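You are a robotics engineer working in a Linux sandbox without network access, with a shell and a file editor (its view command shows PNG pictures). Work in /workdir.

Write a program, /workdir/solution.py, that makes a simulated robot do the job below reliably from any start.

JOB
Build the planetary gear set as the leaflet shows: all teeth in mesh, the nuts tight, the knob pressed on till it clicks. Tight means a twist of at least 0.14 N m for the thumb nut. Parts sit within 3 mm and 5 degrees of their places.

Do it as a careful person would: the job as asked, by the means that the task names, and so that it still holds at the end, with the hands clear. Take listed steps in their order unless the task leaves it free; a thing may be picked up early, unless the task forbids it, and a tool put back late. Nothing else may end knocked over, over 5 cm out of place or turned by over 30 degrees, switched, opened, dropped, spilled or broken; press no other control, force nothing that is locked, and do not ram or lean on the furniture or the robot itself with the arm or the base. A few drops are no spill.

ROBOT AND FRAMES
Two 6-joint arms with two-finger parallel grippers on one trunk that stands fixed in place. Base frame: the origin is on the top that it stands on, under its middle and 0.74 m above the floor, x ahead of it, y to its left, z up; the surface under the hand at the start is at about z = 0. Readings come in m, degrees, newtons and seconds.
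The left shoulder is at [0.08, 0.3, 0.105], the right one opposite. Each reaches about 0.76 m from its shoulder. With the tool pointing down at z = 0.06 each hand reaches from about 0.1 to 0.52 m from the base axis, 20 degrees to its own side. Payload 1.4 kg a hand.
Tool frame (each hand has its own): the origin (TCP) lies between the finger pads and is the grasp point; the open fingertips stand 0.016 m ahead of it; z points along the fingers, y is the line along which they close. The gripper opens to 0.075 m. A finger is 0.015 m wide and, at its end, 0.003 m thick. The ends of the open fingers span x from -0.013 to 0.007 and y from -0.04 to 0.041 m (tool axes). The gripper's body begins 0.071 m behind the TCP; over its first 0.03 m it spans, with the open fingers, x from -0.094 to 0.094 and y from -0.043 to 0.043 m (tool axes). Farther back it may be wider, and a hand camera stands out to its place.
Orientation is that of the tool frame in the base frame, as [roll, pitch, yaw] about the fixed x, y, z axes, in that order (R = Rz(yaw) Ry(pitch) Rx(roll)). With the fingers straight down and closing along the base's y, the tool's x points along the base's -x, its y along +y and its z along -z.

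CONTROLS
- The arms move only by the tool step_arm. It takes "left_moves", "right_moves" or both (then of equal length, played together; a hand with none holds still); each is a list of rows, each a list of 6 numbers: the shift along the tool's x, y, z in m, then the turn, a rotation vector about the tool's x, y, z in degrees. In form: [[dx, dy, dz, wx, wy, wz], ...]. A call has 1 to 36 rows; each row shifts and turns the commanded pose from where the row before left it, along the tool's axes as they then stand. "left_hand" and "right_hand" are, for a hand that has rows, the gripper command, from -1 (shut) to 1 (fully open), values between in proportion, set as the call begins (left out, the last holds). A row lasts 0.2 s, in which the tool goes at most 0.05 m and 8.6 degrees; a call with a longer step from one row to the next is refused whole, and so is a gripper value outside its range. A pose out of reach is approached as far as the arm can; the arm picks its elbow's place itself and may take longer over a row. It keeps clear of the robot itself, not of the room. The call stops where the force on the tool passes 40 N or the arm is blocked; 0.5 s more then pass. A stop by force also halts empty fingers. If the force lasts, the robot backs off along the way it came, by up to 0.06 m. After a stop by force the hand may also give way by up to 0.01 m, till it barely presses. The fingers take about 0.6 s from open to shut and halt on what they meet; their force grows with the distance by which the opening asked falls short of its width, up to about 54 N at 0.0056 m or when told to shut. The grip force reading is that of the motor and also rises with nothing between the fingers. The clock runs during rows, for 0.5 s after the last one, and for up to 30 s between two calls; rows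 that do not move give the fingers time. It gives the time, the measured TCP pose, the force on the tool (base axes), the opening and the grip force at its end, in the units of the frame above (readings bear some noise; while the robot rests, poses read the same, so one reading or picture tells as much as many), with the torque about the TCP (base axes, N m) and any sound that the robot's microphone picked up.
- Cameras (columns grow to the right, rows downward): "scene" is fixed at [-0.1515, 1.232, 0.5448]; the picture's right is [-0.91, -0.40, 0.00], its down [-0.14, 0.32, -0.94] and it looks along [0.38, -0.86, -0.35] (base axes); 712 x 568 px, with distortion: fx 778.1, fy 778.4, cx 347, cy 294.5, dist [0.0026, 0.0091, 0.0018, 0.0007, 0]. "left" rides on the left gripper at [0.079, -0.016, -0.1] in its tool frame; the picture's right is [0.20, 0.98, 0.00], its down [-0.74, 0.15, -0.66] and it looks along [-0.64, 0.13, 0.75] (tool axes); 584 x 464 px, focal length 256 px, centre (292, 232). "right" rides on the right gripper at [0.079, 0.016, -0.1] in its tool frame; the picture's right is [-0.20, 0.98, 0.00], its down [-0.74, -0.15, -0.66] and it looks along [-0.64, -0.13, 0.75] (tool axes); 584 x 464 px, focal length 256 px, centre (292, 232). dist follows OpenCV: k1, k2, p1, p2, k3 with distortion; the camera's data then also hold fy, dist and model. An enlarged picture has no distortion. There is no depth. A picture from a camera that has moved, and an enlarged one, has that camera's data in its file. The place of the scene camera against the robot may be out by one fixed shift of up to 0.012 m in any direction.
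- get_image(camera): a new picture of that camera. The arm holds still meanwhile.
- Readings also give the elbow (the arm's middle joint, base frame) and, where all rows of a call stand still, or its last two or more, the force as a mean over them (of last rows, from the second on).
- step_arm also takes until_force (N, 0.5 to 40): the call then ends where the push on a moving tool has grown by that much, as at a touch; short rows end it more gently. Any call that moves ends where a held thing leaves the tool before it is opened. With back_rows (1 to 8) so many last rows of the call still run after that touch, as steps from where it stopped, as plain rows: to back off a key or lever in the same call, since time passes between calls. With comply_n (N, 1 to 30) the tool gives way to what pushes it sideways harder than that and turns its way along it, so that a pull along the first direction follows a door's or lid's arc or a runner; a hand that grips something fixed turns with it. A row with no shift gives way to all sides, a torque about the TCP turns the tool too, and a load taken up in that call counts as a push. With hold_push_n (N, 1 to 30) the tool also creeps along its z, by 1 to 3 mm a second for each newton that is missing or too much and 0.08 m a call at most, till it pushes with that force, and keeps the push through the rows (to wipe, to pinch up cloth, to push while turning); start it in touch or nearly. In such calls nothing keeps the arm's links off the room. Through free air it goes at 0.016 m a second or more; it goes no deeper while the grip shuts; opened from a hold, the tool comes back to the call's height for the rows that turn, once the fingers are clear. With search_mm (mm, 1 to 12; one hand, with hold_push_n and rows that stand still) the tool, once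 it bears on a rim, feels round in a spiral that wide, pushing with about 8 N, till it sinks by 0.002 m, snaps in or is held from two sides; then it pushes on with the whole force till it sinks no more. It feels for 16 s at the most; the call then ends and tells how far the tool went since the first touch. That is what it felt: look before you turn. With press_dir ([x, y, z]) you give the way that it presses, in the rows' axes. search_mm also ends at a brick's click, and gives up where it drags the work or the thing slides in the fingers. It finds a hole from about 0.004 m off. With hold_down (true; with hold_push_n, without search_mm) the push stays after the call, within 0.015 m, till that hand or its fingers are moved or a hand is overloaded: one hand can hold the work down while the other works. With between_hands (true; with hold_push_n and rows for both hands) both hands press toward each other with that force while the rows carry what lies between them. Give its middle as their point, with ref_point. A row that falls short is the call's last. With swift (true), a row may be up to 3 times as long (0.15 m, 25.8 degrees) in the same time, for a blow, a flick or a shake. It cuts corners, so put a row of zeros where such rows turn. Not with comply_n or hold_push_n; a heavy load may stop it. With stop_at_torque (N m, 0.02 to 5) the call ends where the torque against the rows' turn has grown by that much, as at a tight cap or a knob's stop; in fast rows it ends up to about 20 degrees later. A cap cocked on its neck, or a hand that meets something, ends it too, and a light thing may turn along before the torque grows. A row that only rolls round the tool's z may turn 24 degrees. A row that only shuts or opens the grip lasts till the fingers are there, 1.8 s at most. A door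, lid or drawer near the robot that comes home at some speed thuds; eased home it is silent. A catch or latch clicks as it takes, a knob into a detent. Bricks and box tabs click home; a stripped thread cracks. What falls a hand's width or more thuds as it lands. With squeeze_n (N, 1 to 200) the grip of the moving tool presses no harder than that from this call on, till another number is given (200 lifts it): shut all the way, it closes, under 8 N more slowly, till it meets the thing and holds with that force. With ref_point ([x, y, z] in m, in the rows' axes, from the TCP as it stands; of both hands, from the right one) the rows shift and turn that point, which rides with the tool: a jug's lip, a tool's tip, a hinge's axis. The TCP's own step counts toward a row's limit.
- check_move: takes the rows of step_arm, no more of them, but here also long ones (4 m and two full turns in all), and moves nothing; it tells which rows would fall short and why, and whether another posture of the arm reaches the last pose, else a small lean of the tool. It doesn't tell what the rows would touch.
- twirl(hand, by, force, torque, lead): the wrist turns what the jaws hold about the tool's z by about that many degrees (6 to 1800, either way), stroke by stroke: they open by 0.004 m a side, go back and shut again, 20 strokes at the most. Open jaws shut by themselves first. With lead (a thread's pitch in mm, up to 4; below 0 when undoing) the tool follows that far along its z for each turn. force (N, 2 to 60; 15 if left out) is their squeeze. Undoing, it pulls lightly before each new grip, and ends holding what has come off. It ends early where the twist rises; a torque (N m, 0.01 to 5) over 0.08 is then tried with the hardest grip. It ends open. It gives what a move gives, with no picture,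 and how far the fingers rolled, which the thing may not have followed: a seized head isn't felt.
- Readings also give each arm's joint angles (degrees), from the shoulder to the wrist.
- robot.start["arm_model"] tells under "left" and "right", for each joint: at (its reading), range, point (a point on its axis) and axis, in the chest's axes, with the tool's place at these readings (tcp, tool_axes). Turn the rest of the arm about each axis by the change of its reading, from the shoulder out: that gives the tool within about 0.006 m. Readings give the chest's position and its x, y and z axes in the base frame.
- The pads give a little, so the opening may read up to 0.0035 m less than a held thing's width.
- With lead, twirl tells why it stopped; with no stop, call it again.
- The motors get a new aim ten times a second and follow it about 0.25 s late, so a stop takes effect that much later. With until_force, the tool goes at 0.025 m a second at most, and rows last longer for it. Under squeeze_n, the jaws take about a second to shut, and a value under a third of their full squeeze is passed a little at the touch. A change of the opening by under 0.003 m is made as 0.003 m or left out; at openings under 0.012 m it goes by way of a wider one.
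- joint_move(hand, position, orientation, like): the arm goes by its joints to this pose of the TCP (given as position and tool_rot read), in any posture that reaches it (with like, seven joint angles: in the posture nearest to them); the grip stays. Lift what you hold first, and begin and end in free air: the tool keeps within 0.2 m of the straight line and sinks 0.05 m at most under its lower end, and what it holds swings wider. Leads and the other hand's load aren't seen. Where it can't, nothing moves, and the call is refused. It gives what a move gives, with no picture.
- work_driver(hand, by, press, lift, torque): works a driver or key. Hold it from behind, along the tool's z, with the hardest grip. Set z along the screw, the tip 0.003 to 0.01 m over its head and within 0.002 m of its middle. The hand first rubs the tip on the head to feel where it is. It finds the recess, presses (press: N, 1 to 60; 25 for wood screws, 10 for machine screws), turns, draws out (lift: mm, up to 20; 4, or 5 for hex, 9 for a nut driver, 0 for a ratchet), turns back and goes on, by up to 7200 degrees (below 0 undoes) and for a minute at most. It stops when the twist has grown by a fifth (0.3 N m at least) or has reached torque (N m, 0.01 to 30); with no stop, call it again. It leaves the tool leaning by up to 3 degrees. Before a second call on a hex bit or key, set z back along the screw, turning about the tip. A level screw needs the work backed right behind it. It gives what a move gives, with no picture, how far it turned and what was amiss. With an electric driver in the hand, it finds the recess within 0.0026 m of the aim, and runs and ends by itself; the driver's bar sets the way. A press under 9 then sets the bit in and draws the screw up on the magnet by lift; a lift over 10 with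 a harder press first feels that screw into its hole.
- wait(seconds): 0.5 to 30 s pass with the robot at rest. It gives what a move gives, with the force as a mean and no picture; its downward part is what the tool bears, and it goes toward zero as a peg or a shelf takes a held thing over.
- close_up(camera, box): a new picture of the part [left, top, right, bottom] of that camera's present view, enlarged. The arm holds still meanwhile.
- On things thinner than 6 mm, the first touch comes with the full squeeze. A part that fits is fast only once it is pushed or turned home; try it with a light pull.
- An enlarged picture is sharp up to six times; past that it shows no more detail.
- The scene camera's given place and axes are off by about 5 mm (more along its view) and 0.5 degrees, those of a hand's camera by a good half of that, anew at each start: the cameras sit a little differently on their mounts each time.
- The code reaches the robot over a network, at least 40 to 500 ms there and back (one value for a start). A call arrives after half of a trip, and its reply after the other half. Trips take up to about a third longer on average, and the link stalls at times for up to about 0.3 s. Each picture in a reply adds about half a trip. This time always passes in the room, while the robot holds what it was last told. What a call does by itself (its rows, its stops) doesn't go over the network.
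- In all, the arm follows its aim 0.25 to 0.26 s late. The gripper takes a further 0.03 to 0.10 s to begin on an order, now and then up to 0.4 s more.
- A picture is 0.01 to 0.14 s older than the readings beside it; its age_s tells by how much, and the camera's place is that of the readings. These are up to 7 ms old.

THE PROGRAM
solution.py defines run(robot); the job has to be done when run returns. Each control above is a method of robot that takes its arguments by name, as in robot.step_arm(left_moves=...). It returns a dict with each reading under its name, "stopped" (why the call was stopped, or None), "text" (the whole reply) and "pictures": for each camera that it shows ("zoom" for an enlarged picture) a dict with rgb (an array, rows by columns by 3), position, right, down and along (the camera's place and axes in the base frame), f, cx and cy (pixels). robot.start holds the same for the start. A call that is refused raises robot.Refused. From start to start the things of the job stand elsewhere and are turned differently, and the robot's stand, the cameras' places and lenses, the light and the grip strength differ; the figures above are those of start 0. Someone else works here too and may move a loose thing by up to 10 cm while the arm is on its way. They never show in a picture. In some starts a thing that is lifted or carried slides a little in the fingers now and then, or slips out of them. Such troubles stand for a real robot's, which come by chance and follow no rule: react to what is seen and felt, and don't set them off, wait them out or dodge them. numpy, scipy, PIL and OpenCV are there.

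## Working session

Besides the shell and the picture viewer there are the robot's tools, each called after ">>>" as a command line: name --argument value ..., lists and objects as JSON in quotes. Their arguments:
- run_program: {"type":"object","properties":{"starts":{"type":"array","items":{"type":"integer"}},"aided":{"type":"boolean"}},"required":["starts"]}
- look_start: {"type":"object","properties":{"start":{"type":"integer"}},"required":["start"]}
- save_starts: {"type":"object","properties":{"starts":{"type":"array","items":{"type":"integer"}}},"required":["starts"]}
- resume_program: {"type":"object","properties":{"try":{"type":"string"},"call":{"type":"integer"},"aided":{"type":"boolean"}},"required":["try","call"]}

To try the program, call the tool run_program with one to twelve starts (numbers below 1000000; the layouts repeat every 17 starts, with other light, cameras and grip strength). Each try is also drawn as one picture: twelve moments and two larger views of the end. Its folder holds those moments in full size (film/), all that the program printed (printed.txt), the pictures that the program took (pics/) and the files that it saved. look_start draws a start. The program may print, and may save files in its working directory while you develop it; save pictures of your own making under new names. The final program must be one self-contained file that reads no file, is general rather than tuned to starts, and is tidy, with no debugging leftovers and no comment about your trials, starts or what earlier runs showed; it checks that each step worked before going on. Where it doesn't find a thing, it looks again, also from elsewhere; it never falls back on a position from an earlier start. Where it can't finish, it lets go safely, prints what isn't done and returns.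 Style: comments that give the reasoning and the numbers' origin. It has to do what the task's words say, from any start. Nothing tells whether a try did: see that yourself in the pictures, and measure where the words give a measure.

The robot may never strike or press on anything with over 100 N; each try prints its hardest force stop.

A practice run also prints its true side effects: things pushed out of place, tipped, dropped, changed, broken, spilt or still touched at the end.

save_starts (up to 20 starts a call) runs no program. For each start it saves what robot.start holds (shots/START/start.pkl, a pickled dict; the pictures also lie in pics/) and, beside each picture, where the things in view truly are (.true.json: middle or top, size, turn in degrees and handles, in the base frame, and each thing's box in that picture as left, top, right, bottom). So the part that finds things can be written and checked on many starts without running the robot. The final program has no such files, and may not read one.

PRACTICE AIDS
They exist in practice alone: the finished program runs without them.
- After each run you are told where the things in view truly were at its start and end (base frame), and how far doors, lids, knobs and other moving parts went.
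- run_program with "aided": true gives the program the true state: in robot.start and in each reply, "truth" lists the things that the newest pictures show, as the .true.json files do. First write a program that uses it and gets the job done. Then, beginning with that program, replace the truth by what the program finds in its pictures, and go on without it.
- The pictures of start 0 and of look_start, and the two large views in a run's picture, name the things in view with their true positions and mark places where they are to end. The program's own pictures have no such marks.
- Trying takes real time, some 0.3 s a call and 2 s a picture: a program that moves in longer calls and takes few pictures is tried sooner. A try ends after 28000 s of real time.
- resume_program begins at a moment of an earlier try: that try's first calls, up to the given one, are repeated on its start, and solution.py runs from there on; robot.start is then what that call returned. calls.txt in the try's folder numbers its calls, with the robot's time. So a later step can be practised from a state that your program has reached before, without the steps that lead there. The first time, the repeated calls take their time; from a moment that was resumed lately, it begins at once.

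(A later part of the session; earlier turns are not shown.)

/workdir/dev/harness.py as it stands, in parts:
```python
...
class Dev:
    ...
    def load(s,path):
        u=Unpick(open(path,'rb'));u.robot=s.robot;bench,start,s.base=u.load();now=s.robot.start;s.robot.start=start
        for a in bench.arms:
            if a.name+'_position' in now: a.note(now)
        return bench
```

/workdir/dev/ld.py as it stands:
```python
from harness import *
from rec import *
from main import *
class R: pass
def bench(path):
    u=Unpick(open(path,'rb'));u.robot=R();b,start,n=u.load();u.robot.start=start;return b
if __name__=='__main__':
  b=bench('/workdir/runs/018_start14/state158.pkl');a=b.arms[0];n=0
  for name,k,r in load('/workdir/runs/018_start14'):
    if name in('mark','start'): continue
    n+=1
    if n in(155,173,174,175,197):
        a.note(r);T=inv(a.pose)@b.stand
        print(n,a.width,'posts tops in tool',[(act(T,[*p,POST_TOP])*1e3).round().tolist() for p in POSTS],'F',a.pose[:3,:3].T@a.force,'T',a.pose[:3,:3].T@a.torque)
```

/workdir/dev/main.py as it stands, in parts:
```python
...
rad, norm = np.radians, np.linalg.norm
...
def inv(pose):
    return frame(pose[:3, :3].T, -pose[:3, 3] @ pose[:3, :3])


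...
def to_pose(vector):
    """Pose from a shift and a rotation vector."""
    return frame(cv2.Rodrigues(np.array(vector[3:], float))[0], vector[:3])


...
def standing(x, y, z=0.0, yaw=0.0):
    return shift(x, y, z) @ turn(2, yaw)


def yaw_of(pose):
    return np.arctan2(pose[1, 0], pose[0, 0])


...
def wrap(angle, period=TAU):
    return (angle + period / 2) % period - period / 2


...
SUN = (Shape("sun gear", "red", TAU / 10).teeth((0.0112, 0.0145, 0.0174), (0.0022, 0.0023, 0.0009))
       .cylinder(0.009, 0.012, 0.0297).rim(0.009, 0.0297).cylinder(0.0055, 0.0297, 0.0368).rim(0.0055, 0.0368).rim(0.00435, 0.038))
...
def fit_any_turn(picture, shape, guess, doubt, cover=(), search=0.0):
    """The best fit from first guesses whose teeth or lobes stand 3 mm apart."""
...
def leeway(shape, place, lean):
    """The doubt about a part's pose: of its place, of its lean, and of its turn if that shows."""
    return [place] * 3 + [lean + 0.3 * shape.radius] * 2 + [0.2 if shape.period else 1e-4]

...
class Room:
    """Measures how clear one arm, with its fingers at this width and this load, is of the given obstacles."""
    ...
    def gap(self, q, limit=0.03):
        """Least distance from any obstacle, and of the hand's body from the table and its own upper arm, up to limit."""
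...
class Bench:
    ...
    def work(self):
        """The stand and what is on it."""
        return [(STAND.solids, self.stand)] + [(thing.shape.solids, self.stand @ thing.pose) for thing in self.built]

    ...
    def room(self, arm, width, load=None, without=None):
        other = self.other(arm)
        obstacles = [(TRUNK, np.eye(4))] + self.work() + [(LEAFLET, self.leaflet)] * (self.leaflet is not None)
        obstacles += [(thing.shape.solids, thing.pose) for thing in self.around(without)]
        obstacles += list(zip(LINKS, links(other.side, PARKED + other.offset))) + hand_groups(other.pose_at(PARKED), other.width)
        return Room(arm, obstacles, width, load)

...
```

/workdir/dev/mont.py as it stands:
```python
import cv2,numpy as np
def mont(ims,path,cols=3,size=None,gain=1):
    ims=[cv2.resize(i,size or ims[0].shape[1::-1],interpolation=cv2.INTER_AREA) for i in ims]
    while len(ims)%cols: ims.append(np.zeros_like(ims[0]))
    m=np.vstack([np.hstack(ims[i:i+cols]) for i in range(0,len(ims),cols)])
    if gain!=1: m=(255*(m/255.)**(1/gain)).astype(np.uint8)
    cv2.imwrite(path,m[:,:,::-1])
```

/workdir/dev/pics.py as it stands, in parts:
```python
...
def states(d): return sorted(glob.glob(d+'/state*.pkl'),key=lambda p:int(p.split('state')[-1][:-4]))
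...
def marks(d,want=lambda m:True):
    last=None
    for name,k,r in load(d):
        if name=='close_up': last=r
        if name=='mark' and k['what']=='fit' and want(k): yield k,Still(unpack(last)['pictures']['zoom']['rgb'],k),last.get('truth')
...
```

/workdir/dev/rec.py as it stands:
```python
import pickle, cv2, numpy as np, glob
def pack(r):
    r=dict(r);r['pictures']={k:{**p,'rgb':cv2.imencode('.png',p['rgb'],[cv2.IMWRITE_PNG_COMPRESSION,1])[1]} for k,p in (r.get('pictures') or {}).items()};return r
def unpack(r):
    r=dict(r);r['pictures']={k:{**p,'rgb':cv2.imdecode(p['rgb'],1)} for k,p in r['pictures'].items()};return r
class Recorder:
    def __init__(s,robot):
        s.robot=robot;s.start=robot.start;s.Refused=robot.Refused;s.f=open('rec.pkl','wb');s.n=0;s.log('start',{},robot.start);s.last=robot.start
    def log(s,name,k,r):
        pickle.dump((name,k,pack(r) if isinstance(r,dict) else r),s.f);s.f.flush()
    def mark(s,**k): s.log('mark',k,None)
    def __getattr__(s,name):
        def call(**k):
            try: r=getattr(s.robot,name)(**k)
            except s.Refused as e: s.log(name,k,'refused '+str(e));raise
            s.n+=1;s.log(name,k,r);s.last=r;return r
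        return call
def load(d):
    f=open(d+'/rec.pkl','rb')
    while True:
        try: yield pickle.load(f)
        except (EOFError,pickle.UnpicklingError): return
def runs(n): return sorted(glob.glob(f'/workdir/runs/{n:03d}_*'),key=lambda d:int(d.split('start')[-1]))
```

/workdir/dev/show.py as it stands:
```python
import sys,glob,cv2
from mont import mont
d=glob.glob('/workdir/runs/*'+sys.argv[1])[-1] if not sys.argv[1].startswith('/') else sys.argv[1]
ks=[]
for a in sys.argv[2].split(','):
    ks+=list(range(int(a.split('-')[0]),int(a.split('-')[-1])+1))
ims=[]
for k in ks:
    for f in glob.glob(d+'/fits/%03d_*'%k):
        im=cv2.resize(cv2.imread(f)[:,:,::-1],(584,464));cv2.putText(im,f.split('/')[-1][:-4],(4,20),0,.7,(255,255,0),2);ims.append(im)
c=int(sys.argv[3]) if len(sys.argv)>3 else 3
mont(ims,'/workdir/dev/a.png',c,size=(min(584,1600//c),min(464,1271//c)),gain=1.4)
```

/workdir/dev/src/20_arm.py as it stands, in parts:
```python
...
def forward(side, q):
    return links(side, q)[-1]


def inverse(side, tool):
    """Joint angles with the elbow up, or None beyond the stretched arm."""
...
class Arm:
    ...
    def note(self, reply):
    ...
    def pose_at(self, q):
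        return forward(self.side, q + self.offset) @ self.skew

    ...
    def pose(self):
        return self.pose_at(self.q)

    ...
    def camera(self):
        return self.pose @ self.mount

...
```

View /workdir/dev/a.png

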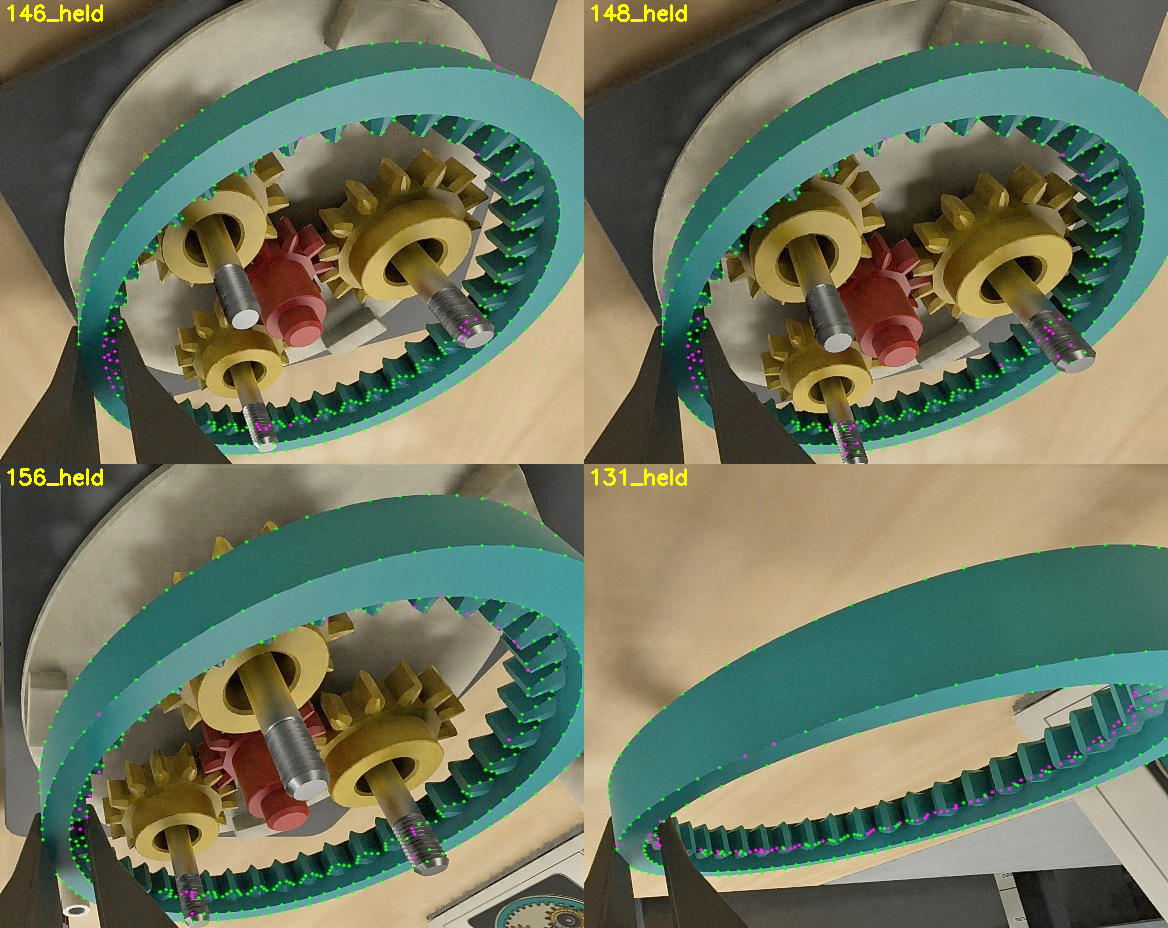

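```bash
cd /workdir/dev; cat > t2.py <<'EOF'
from pics import *
for d in runs(27)+runs(25):
    S=states(d)
    if len(S)<12: continue
    b=ld.bench(S[11])
    for m,p,tr in marks(d,lambda m:m['tag'][0]=='seen' and m['shape']=='ring gear'):
        ring=p.camera@m['seen'];sun=b.built[9]
        f=fit_any_turn(p,SUN,standing(*ring[:3,3],0),leeway(SUN,.002,.01),[g for g in b.work() if g[0] is not SUN.solids],.003)
        print(d[-2:],'q%.2f'%f.quality,round(np.degrees(wrap(38*yaw_of(inv(b.stand)@ring)+10*yaw_of(inv(b.stand)@f.pose)))),end=' | ')
print()
d='/workdir/runs/027_start30';b=ld.bench(states(d)[10]);a=b.builder;n=0
for name,k,r in load(d):
    if name in('mark','start'): continue
    n+=1
    if name=='step_arm' and 484<n<495:
        a.note(r);room=Room(a,b.work(),.025);print(n,len(k.get('right_moves',[])),np.degrees(a.q).round(),(a.pose[:3,3]*1e3).round(),'gap %.0f'%(room.gap(a.q,.1)*1e3),a.force,[l[:150] for l in r['text'].split('\n') if 'short' in l])
EOF
python t2.py; grep -vE "things|checkpoint" ../runs/027_start30/log.txt | sed -n '/^484/,/^49[0-9] T/p' | cut -c1-120
```

```text
18 q0.90 23 | 22 q0.94 12 | 24 q0.90 -64 | 25 q0.79 -25 | 26 q0.93 1 | 27 q0.91 -47 | 28 q0.93 14 | 29 q0.86 -5 | 31 q0.91 23 | t0 q0.95 -56 | t3 q0.88 -33 | t4 q0.89 -6 | 15 q0.83 -24 | 
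485 28 [ -7.  60.  35.  47. 108.  19.] [ 678. -392.   74.] gap 44 [0.3 0.5 0.5] []
487 4 [ -8.  72.  23.  51. 107.  18.] [ 687. -398.   14.] gap 10 [ 1.6 -0.4 -0.1] []
489 10 [ -5.  39.  64.  38. 111.  23.] [ 628. -370.  119.] gap 32 [-0.5 -0.9 -2.2] []
490 11 [ -1.  41.  38.  74.  94. -43.] [ 575. -332.  193.] gap 96 [ 4.6 -0.4  1.9] []
491 22 [-91. -30. 103.  79.  89.  -1.] [  66. -493.  239.] gap 77 [0.8 0.1 1. ] []
492 14 [-89. -30. 102.  80.  90. -99.] [  29. -537.  268.] gap 100 [-0.7  1.  -2.7] []
484 ==== pick ring gear right [ 734.9 -352.7] r 0.677 tilt 45
486 sight ring gear [ 1.8 -1.7  3.7] z 3.71 q0.96 n333 #106
488 sight ring gear [-3.6 -2.5 -1.5] z 2.18 q0.13 n286 #107
490 TROUBLE the right arm fell short
```

```bash
cd /workdir/dev; cat > t2.py <<'EOF'
from pics import *
d='/workdir/runs/027_start30';b=ld.bench(states(d)[10]);a=b.builder;n=0;print(np.degrees(a.offset).round(1))
for name,k,r in load(d):
    if name in('mark','start'): continue
    n+=1
    if name=='step_arm' and 480<n<492 and 'right_moves' in k:
        p=forward(a.side,a.q);room=Room(a,b.work(),.025);G=[]
        for row in k['right_moves']:
            p=p@to_pose(np.r_[row[:3],rad(row[3:])]);q=inverse(a.side,p);G.append(round(room.gap(q,.1)*1e3))
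        a.note(r)
        if n>484: print(n,'cmd',np.degrees(q).round(),(a.pose_at(q)[:3,3]*1e3).round(),'got',np.degrees(a.q).round(),r['right_joint angles'],(a.pose[:3,3]*1e3).round(),G)
EOF
python t2.py; python show.py 027_start30 106,107 2
```

```text
[ 2.2 -0.1 -0.3 -3.7 -0.2 -0.8]
485 cmd [ -7.  62.  31.  49. 107.  19.] [ 681. -392.   74.] got [ -7.  60.  35.  47. 108.  19.] [-7.3, 60.1, 0.0, 34.9, 47.2, 107.5, 18.6] [ 678. -392.   74.] [85, 93, 100, 100, 100, 100, 100, 100, 100, 100, 100, 100, 100, 100, 100, 100, 100, 100, 100, 100, 100, 93, 79, 71, 60, 56, 46, 46]
487 cmd [ -8.  68.  27.  47. 107.  18.] [ 693. -400.   42.] got [ -8.  72.  23.  51. 107.  18.] [-8.0, 72.6, 0.0, 22.2, 51.1, 106.6, 18.5] [ 687. -398.   14.] [40, 33, 31, 31]
489 cmd [ -4.  41.  61.  45. 109.  22.] [ 614. -353.  100.] got [ -5.  39.  64.  38. 111.  23.] [-4.8, 39.0, 0.0, 63.8, 37.5, 111.3, 22.5] [ 628. -370.  119.] [14, 18, 23, 27, 21, 19, 20, 22, 25, 25]
490 cmd [ -2.  38.  46.  66.  96. -42.] [ 584. -343.  187.] got [ -1.  41.  38.  74.  94. -43.] [-1.3, 40.5, 0.0, 38.5, 74.2, 93.7, -42.6] [ 575. -332.  193.] [40, 43, 40, 48, 60, 67, 78, 80, 87, 93, 93]
491 cmd [-90. -30. 102.  80.  90.   0.] [  67. -491.  241.] got [-91. -30. 103.  79.  89.  -1.] [-90.7, -30.3, 0.0, 102.8, 79.0, 89.3, -0.6] [  66. -493.  239.] [100, 100, 100, 100, 100, 100, 100, 100, 100, 100, 100, 100, 100, 100, 100, 100, 98, 93, 88, 82, 77, 77]
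```

View /workdir/dev/a.png

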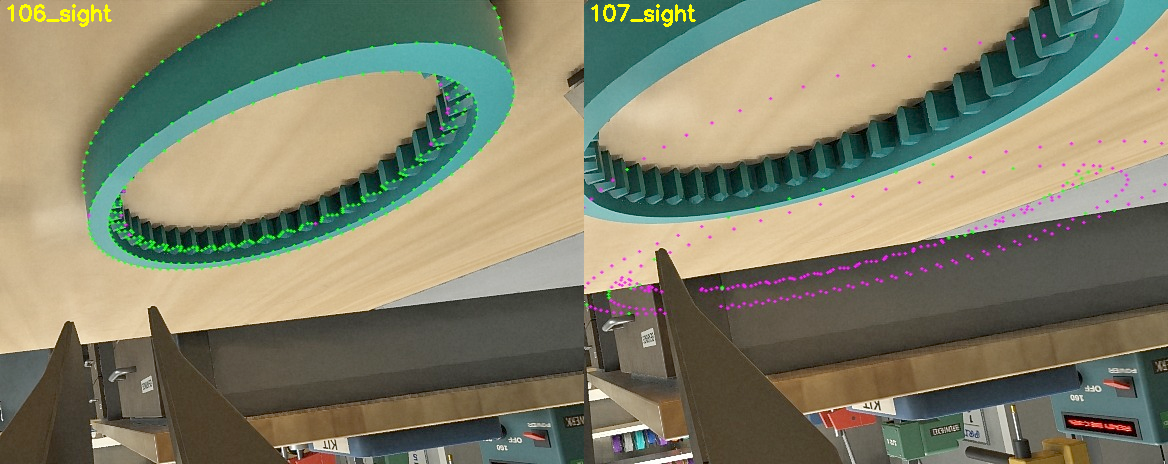

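```bash
cd /workdir/dev; wc -l src/*.py; cat src/10_math.py src/20_arm.py
```

```text
  105 src/10_math.py
  178 src/20_arm.py
  253 src/30_shapes.py
  197 src/40_vision.py
  105 src/45_blobs.py
  138 src/50_bench.py
   74 src/55_calib.py
  183 src/60_world.py
  303 src/70_handle.py
  303 src/80_build.py
 1839 total
import contextlib
import itertools

import cv2
import numpy as np
from scipy.optimize import least_squares
from scipy.spatial import ConvexHull
from scipy.spatial.transform import Rotation

# ---------------------------------------------------------------- poses (4 x 4 matrices)

rad, norm = np.radians, np.linalg.norm
TAU = 2 * np.pi
UP = np.array([0.0, 0.0, 1.0])


def frame(rotation=np.eye(3), position=(0, 0, 0)):
    pose = np.eye(4)
    pose[:3, :3], pose[:3, 3] = rotation, position
    return pose


def shift(x, y, z):
    return frame(position=(x, y, z))


def turn(axis, angle):
    """Rotation about axis number 0, 1 or 2."""
    pose, i, j = np.eye(4), (axis + 1) % 3, (axis + 2) % 3
    pose[i, i] = pose[j, j] = np.cos(angle)
    pose[j, i] = np.sin(angle)
    pose[i, j] = -pose[j, i]
    return pose


def inv(pose):
    return frame(pose[:3, :3].T, -pose[:3, 3] @ pose[:3, :3])


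def act(pose, points):
    return np.asarray(points) @ pose[:3, :3].T + pose[:3, 3]


def to_pose(vector):
    """Pose from a shift and a rotation vector."""
    return frame(cv2.Rodrigues(np.array(vector[3:], float))[0], vector[:3])


def to_vector(pose):
    return np.r_[pose[:3, 3], Rotation.from_matrix(pose[:3, :3]).as_rotvec()]


def standing(x, y, z=0.0, yaw=0.0):
    return shift(x, y, z) @ turn(2, yaw)


def yaw_of(pose):
    return np.arctan2(pose[1, 0], pose[0, 0])


def lean_of(pose):
    """Angle between the z axis of the pose and the vertical."""
    return np.arccos(np.clip(pose[2, 2], -1, 1))


def bearing_of(vector):
    return np.arctan2(vector[1], vector[0])


def polar(radius, angle):
    return np.stack([radius * np.cos(angle), radius * np.sin(angle)], -1)


def wrap(angle, period=TAU):
    return (angle + period / 2) % period - period / 2


def levelled(pose):
    return standing(*pose[:3, 3], yaw_of(pose))


def grid(span, step):
    return np.array(list(itertools.product(np.arange(-span, span + step / 2, step), repeat=2)))


def between(start, end, share):
    return start @ to_pose(share * to_vector(inv(start) @ end))


def hand_pose(position, yaw, tilt=0.0):
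    """Fingers down, the camera looking toward yaw; a tilt swings the fingers that way too, the pads staying upright."""
    return standing(*position, yaw) @ turn(1, np.pi - tilt)


def LOG(*words, **more):
    pass


class Trouble(Exception):
    """A step did not work out."""


class Astray(Trouble):
    """The stand is not where it was."""


# ---------------------------------------------------------------- the arms
# Link lengths and joint ranges are those of robot.start["arm_model"]; side is +1 for left, -1 for right.

UPPER_ARM, FOREARM, WRIST_LINK, HAND = 0.264, (0.245, 0.06), 0.074, (0.1663, -0.044)
# The elbow is straight at 14 degrees; it is kept from there, where the arm can't be steered.
RANGES = rad([[-148, 173], [-88, 118], [24, 175], [-88, 88], [2, 178], [-118, 118]])
TIP = 0.016  # fingertips ahead of the TCP
FULL_OPENING = 0.075


def links(side, q):
    """Frames of shoulder, elbow, forearm end, wrist and tool."""
    shoulder = standing(0.06, 0.3 * side, 0.105, -side * q[0]) @ shift(0.02, 0, 0) @ turn(1, q[1])
    elbow = shoulder @ shift(0, 0, UPPER_ARM) @ turn(1, q[2] - np.pi / 2)
    end = elbow @ shift(FOREARM[0], 0, FOREARM[1]) @ turn(1, q[3])
    wrist = end @ shift(WRIST_LINK, 0, 0) @ turn(2, side * (q[4] - np.pi / 2))
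    tool = wrist @ turn(0, -side * q[5]) @ shift(HAND[0], 0, HAND[1]) @ turn(1, np.pi / 2)
    return shoulder, elbow, end, wrist, tool


def forward(side, q):
    return links(side, q)[-1]


def inverse(side, tool):
    """Joint angles with the elbow up, or None beyond the stretched arm."""
    wrist = act(tool, (HAND[1], 0, -HAND[0])) - (0.06, 0.3 * side, 0.105)
    azimuth = bearing_of(wrist)
    hand = turn(2, -azimuth) @ tool @ turn(1, -np.pi / 2)
    pitch = wrap(np.arctan2(-hand[2, 0], hand[0, 0]) - np.pi / 2) + np.pi / 2
    out, up = norm(wrist[:2]) - 0.02 - WRIST_LINK * np.cos(pitch), wrist[2] + WRIST_LINK * np.sin(pitch)
    a, b, c = UPPER_ARM, np.hypot(*FOREARM), np.hypot(out, up)
    if not a - b < c < a + b:
        return None
    q2 = np.arctan2(out, up) - np.arccos((a * a + c * c - b * b) / (2 * a * c))
    q3 = np.pi - np.arccos((a * a + b * b - c * c) / (2 * a * b)) + np.arctan2(FOREARM[1], FOREARM[0])
    return np.array([-side * azimuth, q2, q3, pitch - q2 - q3 + np.pi / 2,
                     np.pi / 2 + side * np.arcsin(np.clip(hand[1, 0], -1, 1)),
                     -side * np.arctan2(-hand[1, 2], hand[1, 1])])


def camera_frame(shot):
    axes = np.array([shot["right"], shot["down"], shot["along"]]).T
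    return frame(Rotation.from_matrix(axes).as_matrix(), shot["position"])


class Arm:
    """One arm. Joint angles q are as read; poses are true ones, as far as the calibration knows them."""

    def __init__(self, robot, name):
        self.robot, self.name = robot, name
        self.side = 1 if name == "left" else -1
        self.base = np.array([0.06, 0.3 * self.side])
        self.offset, self.skew = np.zeros(6), np.eye(4)
        self.load = None  # the Thing in the fingers, with its pose in the tool's frame
        self.heard = ""
        self.note(robot.start)
        self.given_mount = inv(forward(self.side, self.q)) @ camera_frame(robot.start["pictures"][name])
        self.mount, self.mount_quality = self.given_mount, 0.5

    def note(self, reply):
        def reading(key):
            return reply[self.name + "_" + key]
        rotation = Rotation.from_euler("xyz", reading("tool_rot"), degrees=True).as_matrix()
        self.q = inverse(self.side, frame(rotation, reading("position")))
        if self.q is None:
            self.q = rad(np.delete(reading("joint angles"), 2))
        self.width = reading("grip_width")
        self.force = np.array(reply.get(self.name + "_mean force", reading("force")))
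        self.torque = np.array(reading("wrist_torque"))
        self.heard += str(reply.get("heard", ""))
        self.reply = reply

    def pose_at(self, q):
        return forward(self.side, q + self.offset) @ self.skew

    @property
    def pose(self):
        return self.pose_at(self.q)

    @property
    def camera(self):
        return self.pose @ self.mount

    def joints(self, pose, spare):
        """Joint readings that give this pose, or None if a joint would come closer to its stop than spare."""
        q = inverse(self.side, pose @ inv(self.skew))
        if q is None:
            return None
        q = q - self.offset
        return q if np.all((q > RANGES[:, 0] + spare) & (q < RANGES[:, 1] - spare)) else None

    def step(self, rows, opening=None, expected=None, **options):
        """Plays rows. Tells whether the expected kind of stop came; any other stop is trouble."""
        options[self.name + "_moves"] = np.array(rows, float).tolist()
        if opening is not None:
            options[self.name + "_hand"] = float(np.clip(2 * opening / FULL_OPENING - 1, -1, 1))
        try:
            reply = self.robot.step_arm(**options)
        except self.robot.Refused as refusal:
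            raise Trouble("a move was refused: %s" % refusal)
        self.note(reply)
        if self.load and self.width < 0.004:
            raise Trouble("the %s slipped out" % self.load.shape.name)
        if reply["stopped"] and not (expected and expected in reply["stopped"]):
            raise Trouble(reply["stopped"])
        return bool(reply["stopped"])

    def rows(self, path, stride):
        """Rows along straight joint-space legs, none longer than stride or 8 degrees."""
        rows, start = [], self.q
        for end in path:
            count = 1
            while True:
                poses = [forward(self.side, start + (end - start) * k / count) for k in range(count + 1)]
                leg = [to_vector(inv(a) @ b) for a, b in zip(poses, poses[1:])]
                excess = max(max(norm(row[:3]) / stride, norm(row[3:]) / rad(8)) for row in leg)
                if excess <= 1:
                    break
                count = max(count + 1, int(count * excess))
            rows += [np.r_[row[:3], np.degrees(row[3:])] for row in leg]
            start = end
        return rows

    def follow(self, path, stride=0.04, rest=0, **options):
        """Plays a path of joint angles, then rest still rows."""
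        if any(q is None for q in path):
            raise Trouble("the %s arm can't reach" % self.name)
        rows = self.rows(path, stride) + [np.zeros(6)] * rest
        return any(self.step(rows[first:first + 36], **options) for first in range(0, len(rows), 36))

    def permits(self, path):
        """Whether the robot's guard against meeting itself would let the arm follow these joint angles."""
        path = [self.q] + path
        poses = [forward(self.side, a + (b - a) * k / 5) for a, b in zip(path, path[1:]) for k in range(5)]
        poses.append(forward(self.side, path[-1]))
        rows = [(to_vector(inv(a) @ b) * np.repeat([1, 180 / np.pi], 3)).tolist() for a, b in zip(poses, poses[1:])]
        try:
            return self.name + " hand would fall short" not in self.robot.check_move(**{self.name + "_moves": rows})
        except self.robot.Refused:
            return False

    def line_to(self, pose):
        """Joint angles along the straight way from here to a pose."""
        start = self.pose
        count = 1 + int(norm(pose[:3, 3] - start[:3, 3]) / 0.015 + norm(to_vector(inv(start) @ pose)[3:]) / 0.1)
        return [self.joints(between(start, pose, (k + 1) / count), rad(-2)) for k in range(count)]

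    def glide(self, pose, stride=0.015, rest=1, **options):
        return self.follow(self.line_to(pose), stride, rest, **options)

    def settle(self, pose, sideways, upward, tries=5):
        """The joints' friction leaves the hand a little off its aim: the rest is commanded until it is there."""
        for _ in range(tries):
            miss = pose[:3, 3] - self.pose[:3, 3]
            if norm(miss[:2]) < sideways and abs(miss[2]) < upward and norm(to_vector(inv(pose) @ self.pose)[3:]) < rad(0.7):
                return
            self.glide(pose)

    def sink(self, depth):
        """Goes straight down by depth, or till it bears on something: free, the hand trails by 5 mm at most."""
        goal, owed = self.pose[2, 3] - depth, 0
        while self.pose[2, 3] > goal + 0.001 and owed < 0.005:
            aim = shift(0, 0, -min(self.pose[2, 3] - goal + 0.001, 0.012)) @ self.pose
            self.glide(aim, 0.005, 2)
            owed += self.pose[2, 3] - aim[2, 3]
            LOG('  sink', (self.pose[2, 3] - goal) * 1e3, 'owed', owed * 1e3, self.force)

    def ease(self):
        """Takes a downward push off. The arm yields 1 to 2 mm for each newton, so this never lifts it clear."""
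        for _ in range(5):
            if self.force[2] < 3.5:
                return
            self.glide(shift(0, 0, 0.0008 * self.force[2]) @ self.pose, 0.005, 2)

    def grip(self, opening):
        self.step(np.zeros((3, 6)), opening)
```

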